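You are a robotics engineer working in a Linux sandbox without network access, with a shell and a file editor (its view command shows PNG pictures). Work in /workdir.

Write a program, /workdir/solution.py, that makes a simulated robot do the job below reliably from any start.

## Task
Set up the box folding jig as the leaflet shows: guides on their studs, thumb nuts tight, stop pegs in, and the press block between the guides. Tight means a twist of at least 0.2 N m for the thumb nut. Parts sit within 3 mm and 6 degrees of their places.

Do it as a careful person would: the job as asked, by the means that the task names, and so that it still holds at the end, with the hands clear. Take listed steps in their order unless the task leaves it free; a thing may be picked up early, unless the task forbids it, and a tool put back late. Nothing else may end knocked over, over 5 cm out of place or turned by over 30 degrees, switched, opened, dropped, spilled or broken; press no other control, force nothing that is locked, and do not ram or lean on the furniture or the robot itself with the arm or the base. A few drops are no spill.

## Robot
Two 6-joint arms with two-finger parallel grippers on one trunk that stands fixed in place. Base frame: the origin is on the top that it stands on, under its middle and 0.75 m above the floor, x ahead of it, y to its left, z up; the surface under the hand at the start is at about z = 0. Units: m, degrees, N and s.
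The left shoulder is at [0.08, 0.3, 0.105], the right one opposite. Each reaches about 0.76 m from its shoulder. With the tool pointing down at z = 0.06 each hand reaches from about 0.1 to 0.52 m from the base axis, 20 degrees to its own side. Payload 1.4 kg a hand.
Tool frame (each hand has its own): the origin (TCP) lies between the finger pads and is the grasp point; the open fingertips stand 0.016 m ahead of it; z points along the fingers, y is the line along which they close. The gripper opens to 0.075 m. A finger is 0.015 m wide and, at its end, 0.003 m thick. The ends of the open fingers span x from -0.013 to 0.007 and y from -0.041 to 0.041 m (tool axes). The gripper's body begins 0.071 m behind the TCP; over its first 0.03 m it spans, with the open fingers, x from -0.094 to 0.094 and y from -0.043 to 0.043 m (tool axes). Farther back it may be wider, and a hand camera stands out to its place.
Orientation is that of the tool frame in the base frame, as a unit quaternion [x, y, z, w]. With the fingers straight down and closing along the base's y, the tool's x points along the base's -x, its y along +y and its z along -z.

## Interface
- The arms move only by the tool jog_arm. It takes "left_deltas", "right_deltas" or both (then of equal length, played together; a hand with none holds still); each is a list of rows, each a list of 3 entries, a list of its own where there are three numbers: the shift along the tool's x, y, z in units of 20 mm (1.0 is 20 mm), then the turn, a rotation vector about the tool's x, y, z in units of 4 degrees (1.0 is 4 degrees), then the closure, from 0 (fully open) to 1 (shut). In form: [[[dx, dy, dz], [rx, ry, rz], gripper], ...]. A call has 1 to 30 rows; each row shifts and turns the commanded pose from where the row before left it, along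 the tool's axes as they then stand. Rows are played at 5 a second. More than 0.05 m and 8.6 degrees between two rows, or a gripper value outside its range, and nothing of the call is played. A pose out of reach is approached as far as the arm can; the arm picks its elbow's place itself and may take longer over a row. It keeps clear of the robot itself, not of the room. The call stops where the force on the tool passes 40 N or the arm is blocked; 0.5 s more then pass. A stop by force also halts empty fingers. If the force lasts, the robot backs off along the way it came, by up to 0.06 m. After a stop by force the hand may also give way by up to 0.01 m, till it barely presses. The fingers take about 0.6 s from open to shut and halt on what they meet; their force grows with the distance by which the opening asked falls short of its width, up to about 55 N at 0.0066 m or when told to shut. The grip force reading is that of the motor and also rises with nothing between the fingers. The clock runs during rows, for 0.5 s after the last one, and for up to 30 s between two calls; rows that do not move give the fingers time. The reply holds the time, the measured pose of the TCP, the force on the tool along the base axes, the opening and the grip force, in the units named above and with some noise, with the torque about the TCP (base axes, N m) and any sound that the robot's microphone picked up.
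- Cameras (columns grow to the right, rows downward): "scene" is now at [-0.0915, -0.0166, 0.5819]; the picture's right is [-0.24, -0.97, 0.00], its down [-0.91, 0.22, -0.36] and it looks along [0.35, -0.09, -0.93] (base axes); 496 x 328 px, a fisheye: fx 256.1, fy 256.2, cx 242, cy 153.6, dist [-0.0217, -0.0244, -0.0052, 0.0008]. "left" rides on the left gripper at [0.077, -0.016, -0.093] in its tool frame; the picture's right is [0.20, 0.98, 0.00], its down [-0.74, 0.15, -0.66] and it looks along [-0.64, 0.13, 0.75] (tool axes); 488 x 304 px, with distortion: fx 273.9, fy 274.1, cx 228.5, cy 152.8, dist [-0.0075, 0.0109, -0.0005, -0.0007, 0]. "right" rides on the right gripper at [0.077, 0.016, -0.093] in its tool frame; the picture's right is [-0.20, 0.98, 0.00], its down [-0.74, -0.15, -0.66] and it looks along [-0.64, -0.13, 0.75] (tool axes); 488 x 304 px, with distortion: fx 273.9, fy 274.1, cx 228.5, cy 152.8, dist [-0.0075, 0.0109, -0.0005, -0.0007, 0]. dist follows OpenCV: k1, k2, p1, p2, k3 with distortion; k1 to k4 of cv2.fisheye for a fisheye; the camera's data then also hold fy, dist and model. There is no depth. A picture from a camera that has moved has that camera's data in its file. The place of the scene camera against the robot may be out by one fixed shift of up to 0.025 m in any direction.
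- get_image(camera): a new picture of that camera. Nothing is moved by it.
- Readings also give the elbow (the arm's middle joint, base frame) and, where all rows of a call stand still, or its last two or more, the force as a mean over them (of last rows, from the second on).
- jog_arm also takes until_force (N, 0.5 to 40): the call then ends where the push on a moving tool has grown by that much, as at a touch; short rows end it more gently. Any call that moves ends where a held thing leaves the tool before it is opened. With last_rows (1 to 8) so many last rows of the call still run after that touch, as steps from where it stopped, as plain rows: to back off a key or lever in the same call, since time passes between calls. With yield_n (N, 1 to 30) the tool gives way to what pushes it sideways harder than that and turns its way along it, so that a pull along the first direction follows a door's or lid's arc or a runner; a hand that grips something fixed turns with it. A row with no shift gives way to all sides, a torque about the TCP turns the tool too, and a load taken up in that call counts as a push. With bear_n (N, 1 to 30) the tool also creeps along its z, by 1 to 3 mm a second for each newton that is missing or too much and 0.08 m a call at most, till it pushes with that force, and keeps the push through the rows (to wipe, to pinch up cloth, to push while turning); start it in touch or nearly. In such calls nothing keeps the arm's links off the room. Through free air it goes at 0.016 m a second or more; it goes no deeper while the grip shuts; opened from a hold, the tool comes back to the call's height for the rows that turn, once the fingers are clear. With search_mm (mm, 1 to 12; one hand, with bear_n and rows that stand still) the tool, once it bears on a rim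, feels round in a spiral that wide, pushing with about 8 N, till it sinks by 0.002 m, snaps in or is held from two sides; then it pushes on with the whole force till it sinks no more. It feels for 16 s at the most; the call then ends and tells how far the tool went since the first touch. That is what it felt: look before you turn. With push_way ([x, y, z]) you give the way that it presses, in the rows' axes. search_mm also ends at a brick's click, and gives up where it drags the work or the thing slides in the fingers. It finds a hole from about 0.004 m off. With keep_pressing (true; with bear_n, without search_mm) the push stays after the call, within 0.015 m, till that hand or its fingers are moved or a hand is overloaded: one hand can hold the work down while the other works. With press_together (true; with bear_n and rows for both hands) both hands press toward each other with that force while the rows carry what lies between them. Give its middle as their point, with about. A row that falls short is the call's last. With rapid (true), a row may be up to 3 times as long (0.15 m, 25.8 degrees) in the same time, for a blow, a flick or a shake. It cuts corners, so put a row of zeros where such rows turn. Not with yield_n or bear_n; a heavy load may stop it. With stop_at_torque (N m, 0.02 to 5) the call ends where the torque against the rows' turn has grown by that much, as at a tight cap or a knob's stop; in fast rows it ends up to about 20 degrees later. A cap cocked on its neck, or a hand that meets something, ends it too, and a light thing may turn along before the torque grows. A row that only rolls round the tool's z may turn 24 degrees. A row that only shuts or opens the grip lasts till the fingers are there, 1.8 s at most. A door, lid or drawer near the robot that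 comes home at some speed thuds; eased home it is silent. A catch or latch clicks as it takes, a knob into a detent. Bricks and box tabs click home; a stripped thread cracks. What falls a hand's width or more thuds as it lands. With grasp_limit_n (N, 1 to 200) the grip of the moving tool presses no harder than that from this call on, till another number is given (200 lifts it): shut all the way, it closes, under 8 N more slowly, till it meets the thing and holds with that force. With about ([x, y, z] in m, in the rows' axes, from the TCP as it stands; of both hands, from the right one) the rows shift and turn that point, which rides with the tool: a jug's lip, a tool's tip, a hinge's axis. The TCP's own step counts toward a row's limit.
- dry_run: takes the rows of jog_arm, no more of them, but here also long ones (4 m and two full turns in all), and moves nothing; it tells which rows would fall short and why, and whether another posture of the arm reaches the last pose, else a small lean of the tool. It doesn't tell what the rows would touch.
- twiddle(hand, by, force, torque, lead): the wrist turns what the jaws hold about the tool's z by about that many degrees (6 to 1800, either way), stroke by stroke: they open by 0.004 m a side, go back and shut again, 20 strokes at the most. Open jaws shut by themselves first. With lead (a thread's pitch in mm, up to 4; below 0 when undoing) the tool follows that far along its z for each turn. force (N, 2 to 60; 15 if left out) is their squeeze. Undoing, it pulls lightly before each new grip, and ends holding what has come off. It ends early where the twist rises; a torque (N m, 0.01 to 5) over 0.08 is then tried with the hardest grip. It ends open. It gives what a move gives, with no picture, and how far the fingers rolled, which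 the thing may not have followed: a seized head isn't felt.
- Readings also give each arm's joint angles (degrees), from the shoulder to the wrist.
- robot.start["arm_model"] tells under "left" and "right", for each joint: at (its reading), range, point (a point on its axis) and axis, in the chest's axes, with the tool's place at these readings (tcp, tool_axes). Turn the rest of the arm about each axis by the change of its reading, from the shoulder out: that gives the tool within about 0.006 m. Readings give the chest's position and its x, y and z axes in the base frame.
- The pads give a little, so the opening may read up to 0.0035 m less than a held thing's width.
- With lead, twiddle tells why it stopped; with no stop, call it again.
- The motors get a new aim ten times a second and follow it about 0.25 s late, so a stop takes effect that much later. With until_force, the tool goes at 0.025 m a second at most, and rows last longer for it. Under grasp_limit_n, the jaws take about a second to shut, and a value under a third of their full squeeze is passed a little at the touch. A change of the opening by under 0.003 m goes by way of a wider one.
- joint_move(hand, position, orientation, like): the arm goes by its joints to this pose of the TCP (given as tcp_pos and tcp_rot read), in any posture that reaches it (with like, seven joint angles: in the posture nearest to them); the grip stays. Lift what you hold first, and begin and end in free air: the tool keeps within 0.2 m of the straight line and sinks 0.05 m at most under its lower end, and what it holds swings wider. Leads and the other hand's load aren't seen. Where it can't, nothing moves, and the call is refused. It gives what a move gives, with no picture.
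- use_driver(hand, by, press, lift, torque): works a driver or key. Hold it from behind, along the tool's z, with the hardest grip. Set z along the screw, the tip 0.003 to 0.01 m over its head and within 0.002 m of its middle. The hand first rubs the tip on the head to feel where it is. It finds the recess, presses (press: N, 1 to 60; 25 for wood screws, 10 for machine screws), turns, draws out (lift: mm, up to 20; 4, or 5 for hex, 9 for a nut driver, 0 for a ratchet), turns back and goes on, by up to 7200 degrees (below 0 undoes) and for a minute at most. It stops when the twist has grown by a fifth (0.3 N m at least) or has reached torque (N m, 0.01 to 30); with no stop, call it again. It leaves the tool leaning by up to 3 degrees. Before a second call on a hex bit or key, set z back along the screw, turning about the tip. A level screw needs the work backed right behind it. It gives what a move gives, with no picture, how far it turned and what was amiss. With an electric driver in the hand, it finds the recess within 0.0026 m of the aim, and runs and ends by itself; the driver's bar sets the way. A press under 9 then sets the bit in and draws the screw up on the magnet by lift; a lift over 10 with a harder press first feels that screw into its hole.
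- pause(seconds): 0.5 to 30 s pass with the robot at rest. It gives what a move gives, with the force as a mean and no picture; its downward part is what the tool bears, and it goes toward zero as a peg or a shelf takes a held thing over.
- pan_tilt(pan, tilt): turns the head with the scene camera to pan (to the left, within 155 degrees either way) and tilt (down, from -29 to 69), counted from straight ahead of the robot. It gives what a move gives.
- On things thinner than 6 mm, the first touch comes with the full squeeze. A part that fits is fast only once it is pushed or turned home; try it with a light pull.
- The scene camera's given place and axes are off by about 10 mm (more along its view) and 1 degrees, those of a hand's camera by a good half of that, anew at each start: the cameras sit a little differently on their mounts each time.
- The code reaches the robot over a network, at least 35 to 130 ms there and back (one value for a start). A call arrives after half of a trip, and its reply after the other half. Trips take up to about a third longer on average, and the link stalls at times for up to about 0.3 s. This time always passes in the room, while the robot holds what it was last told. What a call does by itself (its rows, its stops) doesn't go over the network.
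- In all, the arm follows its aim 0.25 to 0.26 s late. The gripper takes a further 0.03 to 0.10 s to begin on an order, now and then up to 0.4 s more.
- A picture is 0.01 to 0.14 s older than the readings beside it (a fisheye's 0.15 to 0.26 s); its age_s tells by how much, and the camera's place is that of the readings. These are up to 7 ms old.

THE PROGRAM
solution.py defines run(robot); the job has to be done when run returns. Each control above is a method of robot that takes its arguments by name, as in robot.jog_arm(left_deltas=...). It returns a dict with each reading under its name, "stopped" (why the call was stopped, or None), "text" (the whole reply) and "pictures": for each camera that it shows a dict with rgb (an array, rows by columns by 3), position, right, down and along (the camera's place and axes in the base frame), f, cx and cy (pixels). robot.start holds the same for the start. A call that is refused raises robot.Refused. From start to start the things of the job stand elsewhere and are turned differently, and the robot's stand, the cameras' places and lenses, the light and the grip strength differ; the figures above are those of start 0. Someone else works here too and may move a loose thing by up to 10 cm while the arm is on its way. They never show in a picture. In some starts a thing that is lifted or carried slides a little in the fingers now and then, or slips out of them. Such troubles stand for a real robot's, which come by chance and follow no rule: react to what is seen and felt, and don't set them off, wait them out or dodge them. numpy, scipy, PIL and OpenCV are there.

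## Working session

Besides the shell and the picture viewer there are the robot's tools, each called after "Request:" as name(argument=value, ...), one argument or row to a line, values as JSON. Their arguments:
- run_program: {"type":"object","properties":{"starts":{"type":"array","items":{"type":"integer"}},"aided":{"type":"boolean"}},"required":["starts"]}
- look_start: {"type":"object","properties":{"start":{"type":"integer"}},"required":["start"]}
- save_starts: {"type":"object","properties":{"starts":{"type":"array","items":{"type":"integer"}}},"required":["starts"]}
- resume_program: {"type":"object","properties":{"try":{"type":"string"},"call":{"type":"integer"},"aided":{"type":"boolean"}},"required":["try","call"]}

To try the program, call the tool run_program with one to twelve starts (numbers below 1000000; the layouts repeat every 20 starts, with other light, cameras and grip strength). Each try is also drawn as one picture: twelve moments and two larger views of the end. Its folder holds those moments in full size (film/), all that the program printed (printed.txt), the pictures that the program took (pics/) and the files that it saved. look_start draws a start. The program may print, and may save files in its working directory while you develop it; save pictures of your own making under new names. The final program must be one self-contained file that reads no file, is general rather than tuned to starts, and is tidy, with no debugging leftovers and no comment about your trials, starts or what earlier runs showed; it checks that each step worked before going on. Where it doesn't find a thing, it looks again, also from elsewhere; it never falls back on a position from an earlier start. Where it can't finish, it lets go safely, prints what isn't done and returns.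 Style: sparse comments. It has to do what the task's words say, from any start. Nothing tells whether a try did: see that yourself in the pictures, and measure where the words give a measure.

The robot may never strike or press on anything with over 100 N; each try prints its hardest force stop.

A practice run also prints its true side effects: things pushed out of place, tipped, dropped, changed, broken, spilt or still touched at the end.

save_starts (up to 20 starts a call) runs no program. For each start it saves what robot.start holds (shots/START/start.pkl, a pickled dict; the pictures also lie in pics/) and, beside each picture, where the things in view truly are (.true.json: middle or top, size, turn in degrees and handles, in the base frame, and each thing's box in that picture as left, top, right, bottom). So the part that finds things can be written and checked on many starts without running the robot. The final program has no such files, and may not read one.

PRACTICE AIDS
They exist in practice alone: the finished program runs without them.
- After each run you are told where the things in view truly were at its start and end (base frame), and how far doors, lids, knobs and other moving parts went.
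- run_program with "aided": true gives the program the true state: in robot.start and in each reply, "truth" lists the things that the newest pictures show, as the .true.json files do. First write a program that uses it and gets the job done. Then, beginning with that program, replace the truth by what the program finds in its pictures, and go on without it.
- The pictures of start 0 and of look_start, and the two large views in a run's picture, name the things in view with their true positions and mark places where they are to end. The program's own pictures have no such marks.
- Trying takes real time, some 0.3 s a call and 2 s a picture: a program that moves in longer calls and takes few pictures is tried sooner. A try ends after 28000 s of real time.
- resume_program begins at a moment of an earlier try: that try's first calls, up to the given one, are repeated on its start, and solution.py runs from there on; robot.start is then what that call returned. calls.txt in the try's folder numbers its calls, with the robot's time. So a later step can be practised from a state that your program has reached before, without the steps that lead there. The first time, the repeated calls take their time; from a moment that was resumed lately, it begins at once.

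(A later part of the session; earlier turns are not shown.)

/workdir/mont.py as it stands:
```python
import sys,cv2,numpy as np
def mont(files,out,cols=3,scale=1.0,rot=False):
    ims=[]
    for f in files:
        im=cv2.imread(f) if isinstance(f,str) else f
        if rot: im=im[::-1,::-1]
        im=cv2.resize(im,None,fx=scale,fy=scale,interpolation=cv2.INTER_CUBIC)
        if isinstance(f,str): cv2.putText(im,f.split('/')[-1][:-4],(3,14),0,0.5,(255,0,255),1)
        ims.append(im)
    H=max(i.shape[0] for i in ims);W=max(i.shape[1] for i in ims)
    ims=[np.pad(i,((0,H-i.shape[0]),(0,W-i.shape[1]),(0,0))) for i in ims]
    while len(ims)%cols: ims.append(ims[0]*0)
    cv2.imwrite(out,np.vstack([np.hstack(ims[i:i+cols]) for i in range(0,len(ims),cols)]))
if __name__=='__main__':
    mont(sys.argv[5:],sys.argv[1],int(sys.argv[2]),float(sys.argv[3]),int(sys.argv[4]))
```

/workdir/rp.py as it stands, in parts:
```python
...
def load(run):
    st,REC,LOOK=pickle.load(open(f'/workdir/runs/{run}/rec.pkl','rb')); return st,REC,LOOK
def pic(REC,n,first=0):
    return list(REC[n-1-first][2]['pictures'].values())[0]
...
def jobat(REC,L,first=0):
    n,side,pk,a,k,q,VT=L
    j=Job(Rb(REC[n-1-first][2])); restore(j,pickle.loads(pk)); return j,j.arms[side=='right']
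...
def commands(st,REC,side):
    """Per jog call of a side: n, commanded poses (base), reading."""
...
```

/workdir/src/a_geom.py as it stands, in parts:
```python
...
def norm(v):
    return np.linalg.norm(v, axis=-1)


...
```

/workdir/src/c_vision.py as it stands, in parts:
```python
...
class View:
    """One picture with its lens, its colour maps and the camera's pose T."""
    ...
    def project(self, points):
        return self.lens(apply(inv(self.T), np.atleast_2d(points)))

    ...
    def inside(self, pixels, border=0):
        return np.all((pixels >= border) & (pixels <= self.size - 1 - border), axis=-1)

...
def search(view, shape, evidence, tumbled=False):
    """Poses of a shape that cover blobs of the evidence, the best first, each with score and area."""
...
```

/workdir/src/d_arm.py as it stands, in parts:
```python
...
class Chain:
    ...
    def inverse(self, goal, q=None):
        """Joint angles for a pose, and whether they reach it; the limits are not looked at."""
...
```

```bash
cd /workdir; cat > a_.py <<'E'
from rp import *
import re
np.set_printoptions(precision=0,threshold=100000)
rows=[]
for s in (12,7,5,16,3,14):
  for side in('left','right'):
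    st,REC,LOOK=load('011_start%d'%s)
    chain,C=commands(st,REC,side)
    for n,Ts,q,o,k in C:
        last=np.degrees(chain.inverse(Ts[-1],q)[0])
        m=re.search(side+r" joints allow a turn about the tool's z of: \[(.*), (.*)\]",o['text'])
        if m and not o['stopped']:
            a,b=map(float,m.groups()); rows.append([s,n,*np.degrees(q)[2:],*last[2:],q[5]/DEG-a,q[5]/DEG-b])
R=np.array(rows); lim=(R[:,-2]>-105)|(R[:,-1]<105)
print(len(R),lim.sum()); print(R[lim&(R[:,0]!=12)][::2]); print(R[lim&(R[:,0]==12)][:16])
U=R[~lim]; print(U[np.argsort(-U[:,3])[:12]]);print(U[np.argsort(U[:,2])[:12]])
E
python a_.py | cut -c1-170
```

```text
1580 693
[[   7.  115.   37.   85.  101.   91.   38.   87.  101.   91.   91.  111.]
 [   7.  118.   44.   83.  101.   91.   42.   83.  101.   91.   81.  111.]
 [   7.  121.   42.   83.  101.   90.   43.   83.  101.   91.   80.  110.]
 [   7.  123.   42.   83.  101.   90.   43.   83.  101.   91.   80.  110.]
 [   7.  125.   43.   82.  101.   90.   43.   83.  101.   91.   80.  110.]
 [   7.  128.   44.   82.  101.   90.   44.   83.  101.   91.   80.  110.]
 [   7.  130.   44.   82.  101.   90.   44.   82.  101.   91.   70.  110.]
 [   7.  132.   44.   82.  101.   90.   44.   82.  101.   91.   80.  110.]
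 [   7.  135.   44.   82.  101.   90.   44.   82.  101.   91.   70.  110.]
 [   7.  137.   44.   82.  101.   90.   44.   82.  101.   91.   70.  110.]
 [   7.  139.   45.   81.  101.   90.   44.   82.  101.   91.   70.  110.]
 [   7.  142.   45.   81.  101.   90.   44.   82.  101.   91.   70.  110.]
 [   7.  144.   44.   81.  101.   90.   44.   82.  101.   91.   70.  110.]
 [   7.  146.   45.   81.  101.   90.   45.   82.  101.   91.   70.  110.]
 [   7.  149.   45.   81.  101.   90.   45.   82.  101.   91.   70.  110.]
 [   7.  152.   45.   81.  101.   89.   46.   80.  101.   86.   69.  119.]
 [   7.  154.   46.   79.  101.   82.   47.   77.  101.   78.   52.  122.]
 [   7.  156.   48.   77.  101.   77.   47.   77.  101.   78.   47.  117.]
 [   7.  159.   34.   77.  104. -105.   31.   80.  104. -105. -115.  -95.]
 [   7.  162.   34.   77.  104. -103.   32.   77.  104. -102. -113.  -93.]
 [   7.  165.   22.   83.  105.  -98.   17.   86.  104.  -99. -108.  -98.]
 [   7.  168.   26.   81.  104. -100.   23.   82.  104. -100. -110. -100.]
 [   7.  227.   57.   74.  106.   52.   55.   75.  106.   52.   -8.  232.]
 [   7.  238.   73.   80.   96.  -85.   72.   80.   96.  -85. -295.  -55.]
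 [   7.  242.   74.   78.   97.  -85.   74.   78.   97.  -85. -295.  -55.]
 [   7.  245.   69.   86.   77. -110.   69.   86.   77. -110. -130. -110.]
 [   7.  249.   72.   84.  103.  106.   71.   85.  102.  108.   96.  136.]
 [   7.  251.   72.   83.  102.  106.   71.   85.  102.  108.   96.  136.]
 [   7.  253.   72.   83.  103.  106.   71.   84.  102.  108.   96.  136.]
 [   7.  256.   72.   83.  103.  106.   72.   84.  102.  108.   96.  146.]
 [   7.  258.   72.   83.  103.  106.   72.   84.  102.  108.   96.  136.]
 [   7.  260.   73.   83.  103.  106.   72.   84.  102.  108.   96.  136.]
 [   7.  263.   73.   83.  103.  106.   72.   84.  102.  108.   96.  146.]
 [   7.  265.   72.   83.  103.  106.   72.   84.  102.  108.   96.  146.]
 [   7.  267.   73.   83.  103.  106.   72.   84.  102.  108.   96.  146.]
 [   7.  270.   73.   82.  103.  106.   72.   84.  102.  108.   96.  146.]
 [   7.  272.   73.   82.  103.  106.   73.   83.  102.  108.   96.  146.]
 [   7.  274.   73.   83.  103.  106.   72.   84.  102.  108.   96.  146.]
 [   7.  277.   73.   83.  103.  106.   72.   84.  102.  108.   96.  146.]
 [   7.  280.   73.   82.   77. -109.   73.   82.   77. -110. -159. -109.]
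 [   7.  282.   73.   81.   76. -105.   74.   79.   76. -101. -335.  -95.]
 [   7.  284.   73.   80.   76. -101.   73.   80.   76. -101. -181.  -91.]
 [   7.  292.   77.   79.   84.   83.   78.   78.   84.   84.   53.  293.]
 [   7.  295.   80.   76.   85.   85.   80.   76.   85.   85.   55.  295.]
 [   7.  298.   79.   76.   84.   85.   80.   76.   84.   85.   55.  295.]
 [   7.  301.   72.   87.   76. -110.   73.   86.   76. -111. -130. -110.]
 [   7.  305.   77.   83.  102.  112.   75.   85.  101.  114.  112.  152.]
 [   7.  307.   77.   83.  102.  112.   76.   84.  101.  114.  112.  152.]
 [   7.  309.   77.   82.  102.  112.   76.   84.  101.  114.  112.  162.]
 [   7.  312.   76.   83.  102.  112.   76.   84.  101.  113.  112.  152.]
 [   7.  314.   77.   82.  102.  112.   76.   84.  101.  114.  112.  162.]
 [   7.  316.   77.   82.  102.  112.   76.   84.  101.  114.  112.  162.]
 [   7.  319.   77.   82.  102.  112.   76.   84.  101.  114.  112.  162.]
 [   7.  321.   77.   82.  102.  112.   76.   84.  101.  114.  112.  162.]
 [   7.  323.   78.   82.  102.  112.   76.   84.  101.  114.  112.  162.]
 [   7.  326.   78.   82.  103.  112.   76.   84.  101.  113.  112.  162.]
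 [   7.  328.   77.   82.  102.  111.   76.   84.  101.  114.  111.  161.]
 [   7.  331.   78.   80.   77. -110.   78.   80.   77. -110. -340. -110.]
 [   7.  333.   78.   79.   76. -105.   79.   78.   76. -102. -335.  -95.]
 [   7.  335.   79.   77.   76.  -97.   80.   76.   76.  -93. -317.  -77.]
 [   7.  337.   80.   75.   76.  -89.   81.   73.   76.  -85. -299.  -59.]
 [   7.  340.   74.   80.   76.  -89.   75.   80.   76.  -89. -299.  -69.]
 [   7.  387.   98.   46.   97.   11.   98.   46.   97.   12.  -99.  141.]
 [   7.  391.  100.   45.   98.   12.   99.   45.   98.   12.  -98.  142.]
 [   7.  394.   53.   76.  113.   46.   52.   76.  113.   46.  -24.  216.]
 [   7.  397.   52.   76.  113.   46.   52.   76.  113.   46.  -24.  216.]
 [   7.  399.   60.   69.  112.   47.   59.   70.  112.   47.  -23.  217.]
 [   5.   99.   74.   76.   79. -113.   73.   77.   79. -114. -113.  -23.]
 [   5.  103.   74.   76.   79. -113.   73.   77.   80. -114. -113.  -23.]
 [   5.  108.   75.   75.   79. -113.   74.   77.   80. -114. -113.  -13.]
 [   5.  113.   75.   75.   79. -112.   74.   77.   79. -114. -112.  -12.]
 [   5.  315.   49.   76.  102. -109.   48.   77.  102. -109. -109.  -89.]
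 [   5.  319.   54.   73.  102. -109.   52.   74.  102. -110. -109.  -89.]
 [   5.  197.   40.   83.   86.  -34.   40.   83.   86.  -34. -194.   46.]
 [   5.  206.   62.   76.   98.  -73.   62.   77.   98.  -73. -273.  -33.]
 [   5.  209.   62.   77.   98.  -73.   62.   76.   98.  -73. -273.  -33.]
 [   5.  211.   62.   76.   98.  -73.   62.   76.   98.  -73. -273.  -33.]
 [   5.  213.   58.   80.   98.  -73.   58.   80.   98.  -73. -123.  -33.]
 [   5.  217.   67.   77.   78. -111.   67.   77.   78. -111. -171. -111.]
 [   5.  220.   66.   79.  104.  112.   65.   80.  103.  114.  112.  162.]
 [   5.  222.   67.   79.  103.  112.   66.   80.  103.  114.  112.  162.]
 [   5.  224.   67.   79.  103.  112.   66.   80.  103.  114.  112.  162.]
 [   5.  227.   67.   78.  103.  112.   66.   80.  103.  114.  112.  162.]
 [   5.  229.   67.   78.  104.  112.   66.   80.  103.  114.  112.  162.]
 [   5.  231.   67.   78.  104.  112.   66.   80.  103.  114.  112.  162.]
 [   5.  234.   68.   78.  104.  112.   67.   79.  103.  114.  112.  162.]
 [   5.  236.   67.   78.  104.  112.   66.   80.  103.  114.  112.  162.]
 [   5.  238.   68.   78.  104.  112.   67.   79.  103.  114.  112.  162.]
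 [   5.  241.   68.   77.  104.  112.   67.   79.  103.  114.  112.  172.]
 [   5.  243.   68.   78.  104.  112.   67.   79.  103.  114.  112.  162.]
 [   5.  245.   68.   78.  104.  111.   67.   79.  103.  114.  111.  161.]
 [   5.  248.   68.   78.  104.  112.   67.   79.  103.  114.  112.  172.]
 [   5.  250.   68.   77.  104.  111.   67.   79.  103.  114.  111.  161.]
 [   5.  253.   69.   75.   78. -110.   69.   75.   78. -110. -190. -110.]
 [   5.  255.   70.   74.   78. -106.   70.   73.   78. -101. -336.  -96.]
 [   5.  258.   64.   80.   78. -106.   65.   79.   78. -106. -156.  -96.]
 [   5.  265.  105.   60.   91.   -8.  105.   60.   91.   -9. -138.  102.]
 [   5.  268.   69.   77.   87.   39.   69.   77.   87.   40.  -41.  199.]
 [   5.  272.   72.   75.   87.   40.   72.   75.   87.   40.  -30.  200.]
 [   5.  275.   83.   75.   78. -111.   83.   75.   78. -111. -351. -111.]
 [   5.  279.   86.   72.  103.  112.   85.   73.  103.  113.  112.  352.]
 [   5.  281.   86.   72.  103.  111.   85.   73.  103.  113.  111.  351.]
 [   5.  283.   87.   72.  104.  111.   86.   73.  103.  113.  111.  351.]
 [   5.  286.   87.   72.  103.  111.   86.   73.  103.  113.  111.  351.]
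 [   5.  288.   86.   72.  104.  111.   86.   73.  103.  113.  111.  351.]
 [   5.  290.   87.   71.  103.  111.   86.   72.  103.  113.  111.  351.]
 [   5.  293.   87.   71.  103.  111.   86.   72.  103.  113.  111.  351.]
 [   5.  295.   87.   71.  103.  111.   86.   72.  103.  113.  111.  351.]
 [   5.  297.   87.   71.  103.  111.   87.   72.  103.  113.  111.  351.]
 [   5.  300.   87.   71.  104.  112.   87.   72.  102.  113.  112.  352.]
 [   5.  302.   87.   71.  104.  110.   87.   71.  103.  113.  110.  350.]
 [   5.  304.   87.   71.  103.  110.   87.   71.  103.  113.  110.  350.]
 [   5.  307.   88.   69.   78. -110.   88.   69.   78. -111. -350. -110.]
 [   5.  309.   88.   68.   78. -106.   89.   66.   77. -102. -336.  -96.]
 [   5.  311.   88.   68.   78. -103.   88.   67.   78. -103. -333.  -93.]
 [   5.  341.   90.   68.   91. -100.   91.   67.   91. -100. -330.  -90.]
 [   5.  345.  116.   40.  128.  -98.  116.   39.  128.  -98. -328.  -88.]
 [   5.  348.  113.   45.  127.  -98.  114.   44.  127.  -98. -328.  -88.]
 [   5.  352.  124.   -9.   87.   -5.  124.  -10.   87.   -5. -125.  105.]
 [   5.  365.  122.   -6.   87.   -5.  122.   -6.   88.   -5. -125.  105.]
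 [   5.  369.  117.   33.  106.   23.  118.   31.  105.   23.  -67.  173.]
 [   5.  372.  113.   38.  105.   23.  113.   37.  105.   23.  -67.  173.]
 [   5.  375.   50.   75.  118.   59.   50.   74.  118.   58.   -1.  239.]
 [   5.  378.   48.   76.  118.   58.   49.   74.  118.   58.   -2.  238.]
 [   5.  380.   49.   75.  118.   58.   49.   74.  119.   58.   -2.  238.]
 [   5.  383.   49.   75.  118.   58.   49.   74.  118.   58.   -2.  238.]
 [   5.  386.   48.   76.  118.   58.   49.   75.  119.   58.   -2.  238.]
 [   5.  388.   56.   69.  118.   59.   56.   69.  118.   59.    9.  239.]
 [  16.  114.   38.   87.  110.   88.   37.   87.  110.   89.   88.  108.]
 [  16.  117.   42.   84.  110.   89.   41.   84.  110.   89.   79.  109.]
 [  16.  120.   43.   82.  110.   88.   42.   83.  110.   89.   78.  108.]
 [  16.  122.   43.   82.  110.   88.   42.   83.  110.   89.   78.  108.]
 [  16.  124.   43.   83.  110.   88.   42.   83.  110.   89.   78.  108.]
 [  16.  127.   43.   82.  110.   88.   42.   83.  110.   89.   78.  108.]
 [  16.  129.   44.   82.  110.   88.   42.   83.  110.   89.   68.  108.]
 [  16.  131.   43.   82.  110.   88.   42.   83.  110.   89.   78.  108.]
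 [  16.  134.   45.   82.  110.   88.   42.   83.  110.   89.   68.  108.]
 [  16.  136.   45.   81.  110.   88.   43.   83.  110.   89.   68.  108.]
 [  16.  138.   45.   81.  110.   88.   43.   83.  110.   89.   68.  108.]
 [  16.  141.   45.   81.  110.   88.   43.   82.  110.   89.   68.  108.]
 [  16.  143.   45.   81.  110.   88.   43.   82.  110.   89.   68.  108.]
 [  16.  145.   45.   81.  110.   88.   43.   82.  110.   89.   68.  108.]
 [  16.  148.   46.   80.  110.   88.   43.   82.  110.   89.   68.  108.]
 [  16.  150.   45.   81.  110.   88.   43.   82.  110.   89.   68.  108.]
 [  16.  152.   45.   80.  110.   88.   43.   82.  110.   89.   68.  108.]
 [  16.  155.   47.   80.  110.   88.   43.   82.  110.   89.   68.  108.]
 [  16.  158.   46.   79.  110.   87.   47.   79.  110.   84.   57.  117.]
 [  16.  160.   51.   75.  110.   79.   51.   74.  110.   75.   19.  119.]
 [  16.  166.   43.   72.  106. -110.   41.   74.  107. -110. -110.  -90.]
 [  16.  169.   47.   69.  107. -109.   45.   70.  107. -109. -109.  -79.]
 [  16.  172.   50.   67.  106. -113.   49.   67.  107. -113. -113.  -83.]
 [  16.  175.   49.   68.  107. -110.   47.   69.  107. -111. -110.  -80.]
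 [  16.  253.   51.   76.  106.   51.   52.   76.  106.   51.   -9.  221.]
 [  16.  267.   67.   80.   98.  -68.   66.   80.   98.  -68. -258.  -18.]
 [  16.  271.   69.   77.   98.  -68.   69.   77.   98.  -68. -258.  -18.]
 [  16.  273.   70.   77.   98.  -68.   70.   77.   97.  -68. -258.  -18.]
 [  16.  276.   72.   83.   79. -110.   72.   82.   79. -110. -160. -110.]
 [  16.  280.   76.   79.  105.  113.   74.   81.  103.  115.  113.  183.]
 [  16.  282.   76.   79.  105.  113.   74.   81.  103.  114.  113.  183.]
 [  16.  284.   76.   79.  104.  113.   74.   81.  103.  114.  113.  183.]
 [  16.  287.   75.   79.  105.  113.   74.   81.  103.  115.  113.  183.]
 [  16.  289.   76.   79.  105.  113.   74.   81.  103.  114.  113.  183.]
 [  16.  291.   76.   79.  104.  113.   74.   80.  103.  114.  113.  193.]
 [  16.  294.   76.   79.  104.  113.   74.   80.  103.  115.  113.  183.]
 [  16.  296.   76.   79.  104.  113.   75.   80.  103.  115.  113.  193.]
 [  16.  298.   76.   78.  104.  113.   75.   80.  103.  115.  113.  193.]
 [  16.  301.   77.   78.  105.  113.   75.   80.  103.  115.  113.  193.]
 [  16.  303.   77.   77.  102.  113.   75.   80.  103.  115.  113.  203.]
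 [  16.  305.   77.   78.  105.  113.   75.   80.  103.  115.  113.  203.]
 [  16.  308.   78.   76.   79. -110.   77.   76.   79. -110. -340. -110.]
 [  16.  310.   78.   75.   78. -105.   77.   74.   78. -101. -335.  -95.]
 [  16.  312.   79.   73.   78.  -98.   78.   72.   78.  -93. -318.  -78.]
 [  16.  314.   79.   72.   78.  -94.   78.   72.   78.  -94. -314.  -74.]
 [  16.  329.   71.   80.   87.   58.   70.   80.   87.   58.   -2.  238.]
 [  16.  332.   72.   78.   87.   57.   72.   78.   87.   58.   -3.  237.]
 [  16.  335.   72.   78.   87.   57.   72.   78.   87.   58.   -3.  237.]
 [  16.  337.   74.   75.   87.   58.   76.   73.   88.   59.    8.  238.]
 [  16.  340.   79.   81.   79. -110.   78.   80.   79. -110. -340. -110.]
 [  16.  344.   82.   77.  105.  113.   80.   79.  103.  115.  113.  353.]
 [  16.  346.   82.   76.  104.  113.   81.   79.  104.  115.  113.  353.]
 [  16.  348.   82.   77.  104.  113.   81.   79.  104.  115.  113.  353.]
 [  16.  351.   82.   77.  104.  113.   80.   79.  103.  115.  113.  353.]
 [  16.  353.   83.   76.  104.  112.   81.   78.  104.  115.  112.  352.]
 [  16.  355.   82.   76.  104.  112.   81.   78.  104.  115.  112.  352.]
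 [  16.  358.   83.   76.  104.  112.   81.   78.  103.  115.  112.  352.]
 [  16.  360.   82.   76.  104.  113.   81.   78.  104.  115.  113.  353.]
 [  16.  362.   82.   76.  105.  113.   81.   78.  104.  115.  113.  353.]
 [  16.  365.   83.   76.  105.  112.   81.   78.  103.  114.  112.  352.]
 [  16.  367.   83.   76.  105.  112.   81.   78.  104.  115.  112.  352.]
 [  16.  369.   83.   76.  105.  112.   81.   78.  104.  115.  112.  352.]
 [  16.  372.   84.   74.   79. -110.   83.   74.   79. -110. -340. -110.]
 [  16.  374.   84.   73.   78. -105.   83.   72.   78. -101. -335.  -95.]
 [  16.  376.   84.   72.   78.  -97.   84.   70.   78.  -93. -317.  -77.]
 [  16.  379.   80.   77.   78.  -97.   79.   77.   78.  -97. -317.  -87.]
 [  16.  404.  103.   71.  102.  -35.  102.   70.  102.  -35. -195.   45.]
 [  16.  407.  102.   71.  102.  -34.  102.   70.  102.  -34. -194.   46.]
 [  16.  410.  100.   75.  102.  -34.   99.   75.  102.  -34. -194.   46.]
 [  16.  413.  125.   52.   73.   81.  127.   48.   72.   83.   51.  291.]
 [  16.  416.  112.   65.   92.   66.  112.   64.   92.   67.   16.  266.]
 [  16.  420.  124.   55.   54.   66.  124.   53.   54.   67.   16.  266.]
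 [  16.  424.  114.   43.   66.   33.  114.   40.   66.   32.  -47.  193.]
 [  16.  429.  139.   23.   81.  -17.  139.   23.   81.  -16. -157.   83.]
 [  16.  432.  143.   16.   81.  -16.  142.   16.   81.  -16. -156.   84.]
 [  16.  437.  103.   63.   92.   -6.  102.   63.   92.   -5. -136.  104.]
 [  16.  441.  102.   62.   92.  -13.  102.   62.   92.  -13. -153.   97.]
 [  16.  444.  119.   55.   91.  -69.  121.   52.   90.  -71. -269.  -29.]
 [  16.  447.  107.   71.   91.  -69.  106.   71.   91.  -69. -269.  -29.]
 [  16.  449.  105.   73.   91.  -69.  104.   73.   91.  -69. -269.  -29.]
 [   3.   96.   70.   79.  103.  108.   70.   79.  103.  108.   38.  108.]
 [   3.   99.   70.   79.  103.  108.   70.   79.  103.  108.   38.  108.]
 [   3.  101.   71.   78.  103.  108.   70.   79.  103.  109.   38.  108.]
 [   3.  103.   71.   79.  103.  108.   71.   79.  103.  109.   38.  108.]
 [   3.  106.   71.   78.  103.  108.   71.   79.  103.  109.   38.  108.]
 [   3.  108.   71.   78.  103.  108.   71.   78.  103.  109.   38.  108.]
 [   3.  110.   71.   78.  103.  108.   71.   78.  103.  109.   28.  108.]
 [   3.  113.   71.   78.  103.  108.   71.   78.  103.  109.   38.  108.]
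 [   3.  115.   71.   78.  103.  108.   71.   78.  103.  109.   28.  108.]
 [   3.  117.   72.   78.  103.  108.   71.   78.  103.  109.   28.  108.]
 [   3.  120.   71.   78.  103.  108.   71.   78.  103.  109.   28.  108.]
 [   3.  122.   72.   78.  103.  108.   71.   78.  103.  109.   18.  108.]
 [   3.  124.   71.   78.  103.  108.   71.   78.  103.  109.   28.  108.]
 [   3.  133.   67.   81.  103.   96.   67.   80.  103.   97.   46.  116.]
 [   3.  136.   60.   72.   83.  102.   61.   72.   83.  102.   42.  112.]
 [   3.  139.   56.   77.   83.  102.   56.   77.   83.  102.   62.  112.]
 [   3.  328.   41.   84.   78.  108.   45.   82.   78.  108.   98.  108.]
 [   3.  331.   58.   71.   78.  116.   60.   70.   78.  116.   66.  116.]
 [   3.  334.   58.   70.   78.  117.   61.   69.   78.  117.   67.  117.]
 [   3.  337.   56.   71.   78.  117.   58.   70.   78.  117.   77.  117.]
 [   3.  194.   52.   74.  104.   45.   52.   74.  104.   45.  -25.  215.]
 [   3.  205.   59.   77.   97.  -71.   58.   77.   97.  -71. -261.  -31.]
 [   3.  208.   65.   72.   97.  -71.   65.   72.   97.  -71. -271.  -31.]
 [   3.  212.   49.   74.   97. -104.   47.   75.   97. -104. -134.  -94.]
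 [   3.  215.   36.   84.  100. -102.   36.   85.  100. -102. -112.  -92.]
 [   3.  280.   75.   72.   87.   42.   74.   72.   87.   41.  -28.  202.]
 [   3.  283.   75.   72.   87.   42.   74.   72.   87.   42.  -28.  202.]
 [   3.  286.   86.   71.   78. -111.   85.   72.   78. -111. -351. -111.]
 [   3.  290.   88.   69.  104.  112.   87.   70.  103.  113.  112.  352.]
 [   3.  292.   88.   69.  103.  112.   87.   70.  103.  113.  112.  352.]
 [   3.  294.   89.   68.  103.  112.   87.   70.  103.  113.  112.  352.]
 [   3.  297.   89.   68.  103.  112.   88.   70.  103.  113.  112.  352.]
 [   3.  299.   89.   68.  103.  112.   88.   69.  103.  113.  112.  352.]
 [   3.  301.   89.   68.  103.  112.   88.   69.  103.  113.  112.  352.]
 [   3.  304.   89.   68.  103.  112.   88.   69.  103.  113.  112.  352.]
 [   3.  306.   89.   68.  103.  112.   88.   69.  103.  113.  112.  352.]
 [   3.  308.   89.   68.  103.  112.   89.   69.  103.  113.  112.  352.]
 [   3.  311.   89.   67.  103.  110.   89.   69.  103.  113.  110.  350.]
 [   3.  314.   90.   66.   78. -110.   90.   66.   78. -111. -350. -110.]
 [   3.  316.   90.   65.   78. -105.   91.   64.   78. -102. -335.  -95.]
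 [   3.  318.   90.   64.   78.  -97.   92.   61.   77.  -94. -317.  -77.]
 [   3.  320.   90.   62.   78.  -90.   92.   59.   78.  -86. -300.  -60.]
 [   3.  322.   91.   61.   78.  -86.   91.   61.   78.  -86. -296.  -56.]
 [   3.  380.  106.   45.  102.   24.  107.   44.  102.   24.  -66.  174.]
 [   3.  384.  109.   42.  103.   24.  109.   41.  103.   24.  -66.  174.]
 [   3.  387.   43.   78.  113.   59.   44.   77.  113.   59.    9.   89.]
 [   3.  390.   44.   77.  113.   59.   44.   77.  113.   59.    9.   89.]
 [   3.  392.   51.   72.  113.   60.   52.   71.  113.   60.   10.  240.]
 [  14.  204.   61.   76.   85.   92.   61.   75.   85.   92.   32.  112.]
 [  14.  207.   62.   75.   85.   91.   62.   74.   85.   92.   31.  111.]
 [  14.  210.   60.   76.   85.   92.   60.   75.   84.   91.   32.  112.]
 [  14.  212.   60.   76.   84.   91.   60.   75.   84.   91.   31.  111.]
 [  14.  215.   60.   76.   84.   91.   60.   76.   84.   91.   41.  111.]
 [  14.  217.   61.   75.   84.   92.   62.   74.   85.   92.   22.  112.]
 [  14.  220.   62.   75.   84.   92.   62.   74.   85.   92.   32.  112.]
 [  14.  222.   61.   75.   84.   92.   62.   74.   85.   92.   32.  112.]
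 [  14.  224.   61.   75.   85.   92.   62.   74.   85.   91.   32.  112.]
 [  14.  227.   61.   75.   84.   91.   61.   75.   84.   91.   31.  111.]
 [  14.  229.   61.   75.   84.   92.   61.   75.   84.   91.   32.  112.]
 [  14.  231.   60.   75.   84.   91.   60.   75.   85.   91.   31.  111.]
 [  14.  233.   61.   74.   85.   91.   62.   74.   85.   91.   31.  111.]
 [  14.  236.   61.   74.   85.   91.   62.   75.   85.   91.   31.  111.]
 [  14.  238.   61.   74.   85.   91.   62.   74.   85.   91.   21.  111.]
 [  14.  240.   61.   74.   84.   91.   62.   75.   85.   91.   31.  111.]
 [  14.  243.   61.   75.   84.   91.   61.   75.   84.   91.   31.  111.]
 [  14.  245.   61.   75.   84.   91.   61.   75.   84.   91.   31.  111.]
 [  14.  248.   61.   75.   84.   91.   61.   75.   84.   91.   31.  111.]
 [  14.  250.   61.   75.   84.   91.   61.   75.   84.   91.   31.  111.]
 [  14.  252.   61.   75.   84.   91.   62.   74.   85.   91.   31.  111.]
 [  14.  255.   61.   75.   84.   91.   61.   75.   84.   91.   31.  111.]
 [  14.  257.   60.   75.   84.   91.   61.   75.   84.   91.   31.  111.]
 [  14.  259.   62.   74.   84.   91.   62.   74.   85.   91.   31.  111.]
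 [  14.  262.   61.   75.   84.   91.   62.   75.   85.   91.   31.  111.]
 [  14.  264.   61.   75.   84.   91.   62.   75.   85.   91.   31.  111.]
 [  14.  267.   61.   75.   84.   91.   62.   75.   85.   91.   31.  111.]
 [  14.  269.   60.   75.   84.   91.   62.   75.   85.   91.   31.  111.]
 [  14.  271.   56.   80.   84.   91.   57.   79.   85.   91.   61.  111.]
 [  14.  300.   61.   75.   85.   91.   61.   75.   85.   92.   31.  111.]
 [  14.  303.   61.   75.   85.   92.   61.   74.   85.   92.   32.  112.]
 [  14.  305.   61.   75.   85.   92.   61.   74.   85.   92.   32.  112.]
 [  14.  307.   61.   75.   85.   92.   61.   74.   85.   92.   22.  112.]
 [  14.  309.   61.   75.   85.   92.   61.   74.   85.   92.   22.  112.]
 [  14.  312.   61.   75.   85.   92.   61.   74.   85.   92.   22.  112.]
 [  14.  314.   61.   75.   85.   92.   61.   75.   85.   92.   32.  112.]
 [  14.  316.   61.   75.   85.   92.   61.   74.   85.   92.   32.  112.]
 [  14.  319.   61.   74.   85.   91.   61.   74.   85.   91.   21.  111.]
 [  14.  321.   61.   74.   85.   91.   61.   74.   85.   91.   31.  111.]
 [  14.  323.   61.   74.   84.   91.   61.   74.   84.   91.   31.  111.]
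 [  14.  325.   61.   74.   84.   92.   61.   75.   85.   91.   32.  112.]
 [  14.  328.   61.   74.   84.   92.   62.   74.   85.   91.   22.  112.]
 [  14.  331.   61.   74.   84.   92.   62.   75.   85.   91.   32.  112.]
 [  14.  334.   61.   74.   84.   92.   62.   74.   85.   91.   22.  112.]
 [  14.  336.   62.   73.   84.   92.   62.   73.   84.   92.   22.  112.]
 [  14.  338.   62.   73.   85.   92.   62.   74.   85.   91.   22.  112.]
 [  14.  341.   61.   74.   85.   92.   62.   74.   85.   92.   22.  112.]
 [  14.  344.   61.   74.   85.   92.   61.   75.   85.   91.   32.  112.]
 [  14.  347.   61.   74.   85.   92.   62.   75.   85.   92.   22.  112.]
 [  14.  349.   62.   73.   84.   92.   62.   74.   85.   92.   12.  112.]
 [  14.  351.   61.   74.   85.   91.   62.   75.   85.   91.   21.  111.]
 [  14.  354.   61.   74.   85.   92.   61.   74.   85.   92.   22.  112.]
 [  14.  356.   61.   74.   85.   92.   62.   74.   85.   92.   22.  112.]
 [  14.  358.   61.   74.   85.   91.   61.   75.   85.   91.   21.  111.]
 [  14.  361.   61.   74.   85.   92.   62.   75.   85.   91.   22.  112.]
 [  14.  364.   61.   74.   85.   91.   62.   75.   85.   91.   31.  111.]
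 [  14.  367.   61.   74.   85.   92.   61.   75.   85.   91.   32.  112.]
 [  14.  369.   61.   74.   85.   92.   61.   75.   85.   91.   22.  112.]
 [  14.  371.   62.   73.   85.   92.   62.   74.   85.   91.   22.  112.]]
[[  12.   74.   40.   78.  100.   50.   40.   78.  100.   50.   10.  110.]
 [  12.   76.   34.   75.  107. -109.   35.   76.  107. -109. -109.  -99.]
 [  12.   78.   45.   67.  107. -110.   45.   67.  107. -110. -110.  -90.]
 [  12.   79.   45.   68.  107. -110.   45.   68.  107. -110. -110.  -90.]
 [  12.   81.   40.   70.  107. -108.   41.   71.  107. -107. -118.  -88.]
 [  12.   82.   40.   71.  107. -107.   41.   71.  107. -107. -117.  -87.]
 [  12.   84.   35.   74.  108. -104.   34.   75.  107. -104. -114.  -94.]
 [  12.   85.   34.   75.  107. -104.   34.   75.  107. -104. -114.  -94.]
 [  12.   87.   25.   83.  107. -104.   20.   84.  107. -104. -114. -104.]
 [  12.   88.   31.   80.  107. -104.   30.   80.  107. -104. -114.  -94.]
 [  12.   89.   26.   84.  107. -104.   22.   85.  107. -104. -114. -104.]
 [  12.   90.   27.   84.  108. -104.   25.   85.  107. -104. -114. -104.]
 [  12.  108.   28.   80.  112.   78.   25.   86.  112.   78.   78.  108.]
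 [  12.  110.   25.   80.  113.   78.   24.   87.  113.   79.   78.  108.]
 [  12.  111.   27.   80.  113.   78.   25.   86.  113.   79.   78.  108.]
 [  12.  113.   33.   76.   66.  -76.   30.   82.   67.  -77. -116.  -66.]]
[[  14.  275.   65.   84.   89.   14.   66.   84.   89.   14. -116.  114.]
 [  14.   98.   36.   83.   93.   23.   37.   83.   93.   23. -117.  113.]
 [  14.  375.   67.   83.   92.    2.   67.   84.   92.    2. -118.  122.]
 [   7.   11.   62.   83.   87.   -5.   62.   82.   87.   -4. -115.  115.]
 [  16.  112.   30.   82.   90.    3.   31.   82.   90.    3. -117.  113.]
 [   3.  342.   45.   82.   88.   -5.   48.   80.   89.   -4. -115.  115.]
 [  12.    9.   60.   82.   81.  -64.   59.   83.   81.  -65. -114.  126.]
 [   5.  195.   40.   82.   91.   -3.   40.   82.   91.   -4. -123.  107.]
 [   5.   93.   52.   82.   91.  -14.   52.   82.   91.  -14. -114.  116.]
 [   7.  182.   80.   82.   75.   40.   80.   81.   75.   40. -120.  120.]
 [  14.   88.   40.   81.   94.   23.   40.   81.   93.   23. -117.  113.]
 [  16.   39.   50.   81.   85.  -50.   50.   81.   86.  -51. -110.  120.]]
[[  14.  277.   24.   79.   91.   -2.   30.   77.   91.   -2. -122.  118.]
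 [  14.  288.   29.   78.   92.    2.   31.   77.   92.    2. -118.  122.]
 [  16.  112.   30.   82.   90.    3.   31.   82.   90.    3. -117.  113.]
 [  16.   94.   33.   75.   90.    2.   34.   75.   90.    2. -118.  122.]
 [  16.   99.   34.   75.   90.    1.   35.   75.   90.    1. -119.  121.]
 [   7.  358.   34.   78.   90.    1.   33.   79.   90.    1. -119.  121.]
 [   7.  347.   35.   78.   91.    1.   35.   78.   91.    1. -119.  121.]
 [  14.   98.   36.   83.   93.   23.   37.   83.   93.   23. -117.  113.]
 [   7.   96.   37.   72.   87.    2.   36.   73.   87.    2. -118.  122.]
 [   7.  350.   37.   76.   90.    1.   38.   76.   90.    1. -119.  121.]
 [   7.  352.   37.   76.   90.    1.   37.   76.   90.    1. -119.  121.]
 [  14.  279.   38.   71.   91.    0.   40.   69.   91.   -0. -120.  120.]]
```

```bash
cd /workdir; cat > a_.py <<'E'
from rp import *
for s in (12,7,5,16,3,14):
    st,REC,LOOK=load('011_start%d'%s)
    print('==',s)
    prev=None
    for n,(name,k,o) in enumerate(REC,1):
        if o.get('stopped') or 'sound' in o.get('text','') or 'heard' in o.get('text',''): print(n,o['stopped'],[l for l in o['text'].split('\n') if 'sound' in l or 'heard' in l or 'microph' in l])
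print(REC[200][2]['truth'][:2])
E
python a_.py | cut -c1-250; sed -n '/SNAP near left stop/,$p' runs/011_start16/log.txt | sed 's/ r[0-9]*\]/]/' | cut -c1-170 | head -30; grep -A12 "^.289 .*TROUBLE" runs/011_start14/log.txt | cut -c1-170
```

```text
== 12
152 stopped in row 9 (left hand): the held thing left the tool; the commanded pose is now the measured one []
162 stopped in row 9 (left hand): the held thing left the tool; the commanded pose is now the measured one []
170 stopped in row 11 (left hand): the held thing left the tool; the commanded pose is now the measured one []
178 stopped in row 11 (left hand): the held thing left the tool; the commanded pose is now the measured one []
186 stopped in row 13 (left hand): the held thing left the tool; the commanded pose is now the measured one []
== 7
== 5
== 16
231 stopped in row 15 (left hand): the held thing left the tool; the commanded pose is now the measured one []
423 stopped in row 11 (right hand): the held thing left the tool; the commanded pose is now the measured one []
== 3
== 14
289 stopped in row 11 (left hand): the held thing left the tool; the commanded pose is now the measured one []
386 stopped in row 1 (left hand): the held thing left the tool; the commanded pose is now the measured one []
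[{'name': 'blue guide', 'centre': [0.268, 0.105, 0.042], 'size': [0.058, 0.068, 0.044], 'yaw': -90.0, 'tilt': 0, 'foot_top_z': [0.02, 0.064]}, {'name': 'blue guide', 'centre': [0.461, 0.105, 0.042], 'size': [0.058, 0.068, 0.044], 'yaw': 89.0, 'tilt':
[401 869s] SNAP near left stop peg
[401 869s] plan far right stop peg 10.63 right spot [ -45.  -278.5   16. ] 0.6694
[403 876s]   look right [-0.34  1.22 -0.07  0.07 -0.09  0.15] board 28/28 holder 15/17 yellow 35/41 nut 38/40 peg 35/48
[406 880s]   look right [-0.18  0.19 -0.34  0.04  0.01  0.04] board 26/28 holder 13/20 yellow 18/30 peg 34/55
[406 880s] at part [ 3.16  4.08 -0.24  1.03 -0.76 -1.28] True
[409 884s]   look right [-0.14  0.27 -0.08  0.03 -0.02 -0.01] board 27/29 holder 14/20 yellow 19/31 nut 19/20 peg 32/57
[409 884s] at part [ 1.53  0.9  -0.13  0.64 -0.46  0.52] True
[410 886s] width 0.0147 rose 0.02202
[412 891s]   look right [ 0.35 -0.05  0.85 -0.01  0.14 -0.06] board 87/87 holder 13/28 block 86/87 peg 21/39
[413 893s] seat [ 0.32 -1.08  1.96  0.53  0.78 -0.16] [-0.2 -4.5  9.5]
[415 896s]   look right [ 0.7  -0.26  0.44  0.01  0.01 -0.14] board 94/96 holder 15/26 block 86/90 peg 42/49
[415 896s] put spot True [ 0.56 -1.81  1.66  1.    0.21 -0.44]
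[415 896s] plan far right stop peg 4 right far right stop peg [  96. -105.   20.] 3.306
[417 898s]   look right [-0.29 -0.31  0.46 -0.1  -0.06 -0.15] board 105/118 holder 6/14 block 118/121 peg 41/43
[419 901s]   look right [ 0.55  1.   -0.79 -0.12  0.23  0.05] board 105/106 holder 17/25 block 69/92 peg 45/48
[421 903s]   look right [-0.19  0.45 -0.33  0.07  0.15  0.06] board 94/101 holder 15/27 block 87/91 peg 44/56
[421 903s] at part [ 1.96  0.24  0.07 -0.67 -1.12 -0.65] True
[422 906s] width 0.0147 rose 0.02391
[423 909s] TEXT jog_arm stopped in row 11 (right hand): the held thing left the tool; the commanded pose is now the measured one ['stopped in row 11 (right hand): the hel
[423 909s] TROUBLE stopped in row 11 (right hand): the held thing left the tool; the commanded pose is now the measured one
[426 912s]   look right [-0.28 -0.54  0.17 -0.14 -0.03  0.06] board 33/94 plate 7/7 block 160/162 peg 45/45
[426 912s] plan far right stop peg 7.317 right holder [-115. -293.   20.] 2.678
[428 918s]   look right [ 0.6  -0.18 -0.23 -0.   -0.14 -0.22] mat 43/51 board 0/32 holder 10/13 yellow 54/56 block 139/160 peg 45/45
[430 921s]   look right [-1.21  0.6   0.2  -0.28 -0.11  0.02] mat 19/22 board 4/49 holder 12/13 yellow 39/40 block 108/143 peg 43/45
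[433 925s]   look right [-0.3   0.35  0.   -0.08 -0.11 -0.03] mat 0/17 board 16/30 holder 18/23 yellow 51/54 block 100/135 LOST stop peg
[433 925s] at part [-0.41  0.34  0.26 -0.    0.27  0.52] False
[436 931s] survey [('press ', [72.0, -261.0]), ('stop p', [-33.0, -247.0])]
[436 931s] plan far right stop peg 11.07 right spot [ -45.  -278.5   16. ] 0
[438 937s]   look right [-0.6   0.31  0.02 -0.08 -0.12  0.17] mat 13/15 board 89/125 yellow 71/79 block 103/127 nut 30/34 peg 51/51
[440 940s]   look right [ 0.58 -0.69 -0.02 -0.08 -0.21 -0.14] mat 12/12 board 0/8 holder 10/11 yellow 41/49 block 108/148 nut 25/26 peg 48/57
[289 428s r1372] TROUBLE stopped in row 11 (left hand): the held thing left the tool; the commanded pose is now the measured one
[292 431s r1377]   look left [-1.35 -0.71 -0.11 -0.    0.14 -0.1 ] mat 10/10 board 5/55 plate 12/12 blue 73/86 block 66/84 nut 41/41 LOST thumb nut
[292 431s r1379] plan far thumb nut 0.4604 left far thumb nut [114.5   0.   34. ] 0.07438
[294 436s r1385]   look left [ 0.1  -0.82 -0.4  -0.01 -0.1  -0.18] mat 175/178 board 0/17 blue 45/63 yellow 75/90 yellow 89/98 nut 55/68 LOST thumb nut
[296 438s r1389]   look left [ 0.21 -0.71 -0.21 -0.15 -0.15 -0.08] mat 184/186 board 0/13 blue 46/59 yellow 53/81 yellow 77/83 nut 61/78 LOST thumb nut
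[296 438s r1389] at part [ 0.58  0.76 -0.04  0.33 -0.15 -2.69] True
[297 441s r1393] width 0.0243 rose 0.02276
[299 445s r1403]   look left [-0.35 -0.12 -0.17  0.01  0.01 -0.11] mat 38/58 board 7/28 blue 128/146 yellow 67/77 nut 37/61 LOST thumb nut
[302 448s r1416]   look left [-0.05  0.02  0.17  0.02  0.05 -0.05] mat 33/56 board 1/21 blue 132/147 yellow 71/77 nut 39/61 LOST thumb nut
[302 448s r1416] hover [ 0.03 -0.48 16.13 -0.22 -0.46  0.1 ] miss [1.04 0.1 ] grip [-0.21  0.09 -0.01 -0.09 -0.07 -0.01]
[302 448s r1416] trim [1.04 0.1 ]
[303 450s r1422] trim [0.91 0.23]
[304 451s r1427] trim [1.   0.47]
```

```bash
cd /workdir; R=runs/011_start16; python mont.py /tmp/m.png 3 0.7 0 $R/v0406.jpg $R/v0412.jpg $R/v0421.jpg $R/v0426.jpg $R/v0428.jpg $R/v0430.jpg $R/v0433.jpg $R/v0436.jpg $R/v0440.jpg; sed -n '/^.440 /,$p' $R/log.txt | cut -c1-170 | head -14; cat > a_.py <<'E'
from rp import *
st,REC,LOOK=load('011_start16')
for n in range(420,449):
    t=[(np.round((np.array(x['centre'])-[0.365,0.055,0])*1000).tolist(),x['yaw'],x['tilt']) for x in REC[n-1][2].get('truth') or [] if 'peg' in x['name'] and x['centre'][1]<0.1]
    print(n,REC[n-1][0],t,REC[n-1][2].get('right_width'))
E
python a_.py
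```

```text
[440 940s r2248]   look right [ 0.58 -0.69 -0.02 -0.08 -0.21 -0.14] mat 12/12 board 0/8 holder 10/11 yellow 41/49 block 108/148 nut 25/26 peg 48/57
[440 940s r2248] at part [-0.94  1.33  0.38  0.04  0.22  1.83] True
[441 942s r2253] width 0.0147 rose 0.02022
[443 945s r2260]   look right [-0.47 -0.25  0.5   0.09  0.03  0.11] board 115/129 holder 17/26 block 101/114 peg 30/40
[444 947s r2264] seat [-0.61  0.91  0.21 -0.19  0.54 -0.  ] [ 0.9  2.9 10.2]
[446 949s r2270]   look right [-0.09 -0.05  0.44  0.06  0.07  0.04] mat 0/8 board 125/147 holder 17/25 block 100/117 peg 47/49
[446 949s r2270] put spot True [-0.68  1.62 -0.49  1.56 -1.06  0.18]
[446 949s r2273] TROUBLE no way to take the stop peg to its place
[447 956s r2283] TROUBLE no way to take the stop peg to its place
[448 962s r2293] TROUBLE no way to take the stop peg to its place
[449 967s r2302] TROUBLE no way to take the stop peg to its place
[449 967s r2302] SNAP far right stop peg
[450 974s r2310] END real 2310 cpu 66
420 jog_arm [([-46.0, -292.0, 16.0], 180.0, 90)] 0.0338
421 get_image [([-46.0, -292.0, 16.0], 180.0, 90)] None
422 jog_arm [([-48.0, -292.0, 39.0], -179.0, 90)] 0.0147
423 jog_arm [([-29.0, -250.0, 16.0], 126.0, 90)] 0.0
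424 jog_arm [([-33.0, -245.0, 16.0], 126.0, 90)] 0.0281
425 joint_move [([-33.0, -245.0, 16.0], 126.0, 90)] 0.0281
426 get_image [([-33.0, -245.0, 16.0], 126.0, 90)] None
427 jog_arm [([-33.0, -245.0, 16.0], 126.0, 90)] 0.034
428 get_image [([-33.0, -245.0, 16.0], 126.0, 90)] None
429 jog_arm [([-33.0, -245.0, 16.0], 126.0, 90)] 0.034
430 get_image [([-33.0, -245.0, 16.0], 126.0, 90)] None
431 jog_arm [([-33.0, -245.0, 16.0], 126.0, 90)] 0.034
432 jog_arm [([-33.0, -245.0, 16.0], 126.0, 90)] 0.034
433 get_image [([-33.0, -245.0, 16.0], 126.0, 90)] None
434 jog_arm [([-33.0, -245.0, 16.0], 126.0, 90)] 0.034
435 jog_arm [([-33.0, -245.0, 16.0], 126.0, 90)] 0.034
436 get_image [([-33.0, -245.0, 16.0], 126.0, 90)] None
437 jog_arm [([-33.0, -245.0, 16.0], 126.0, 90)] 0.034
438 get_image [([-33.0, -245.0, 16.0], 126.0, 90)] None
439 jog_arm [([-33.0, -245.0, 16.0], 126.0, 90)] 0.034
440 get_image [([-33.0, -245.0, 16.0], 126.0, 90)] None
441 jog_arm [([-30.0, -246.0, 36.0], 125.0, 90)] 0.0147
442 jog_arm [([-47.0, -288.0, 30.0], 180.0, 90)] 0.0147
443 get_image [([-47.0, -288.0, 30.0], 180.0, 90)] None
444 jog_arm [([-47.0, -289.0, 16.0], 180.0, 90)] 0.0147
445 jog_arm [([-46.0, -289.0, 16.0], 180.0, 90)] 0.0267
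446 get_image [([-46.0, -289.0, 16.0], 180.0, 90)] None
447 jog_arm [([-46.0, -289.0, 16.0], 180.0, 90)] 0.0347
448 jog_arm [([-46.0, -289.0, 16.0], 180.0, 90)] 0.0428
```

View /tmp/m.png

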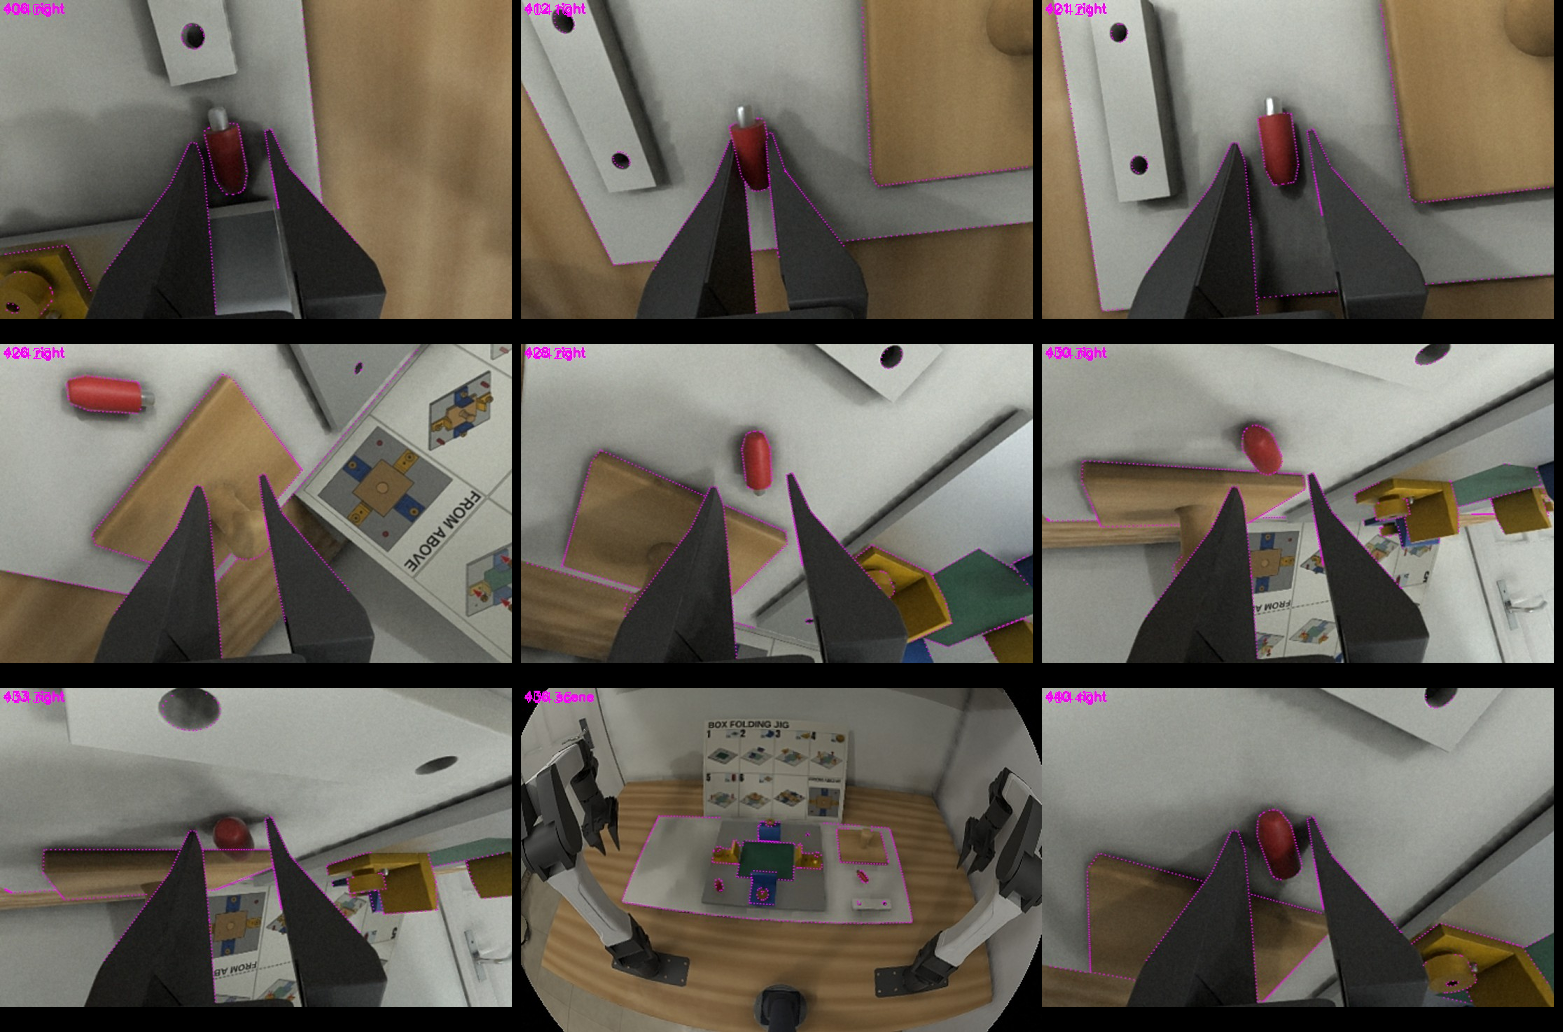

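```bash
cd /workdir; cat > a_.py <<'E'
from rp import *
ims=[]
for s in (12,7,5,16,3,14):
    st,REC,LOOK=load('011_start%d'%s); c=0
    for L in LOOK:
        j,arm=jobat(REC,L); v=View(pic(REC,L[0])); v.T=L[6]
        nuts=[p for p in j.parts if p.shape is NUT and p.found and abs(p.T[0,3])>0.1 and abs(p.T[1,3])<0.02 and norm(p.centre-v.T[:3,3])<0.16]
        if not nuts: continue
        px=v.project(nuts[0].centre)[0]
        if not v.inside(px,45): continue
        c+=1
        if c not in(2,4,9,12,15): continue
        x,y=px.astype(int); raw=pic(REC,L[0])['rgb']
        im=cv2.resize(raw[y-45:y+45,x-45:x+45,::-1],None,fx=2.6,fy=2.6,interpolation=cv2.INTER_CUBIC).copy()
        cv2.putText(im,'%d %d'%(s,L[0]),(3,14),0,0.5,(255,0,255),1); ims.append(im)
mont(ims,'/tmp/m.png',6)
E
python a_.py
```

```text
(no output)
```

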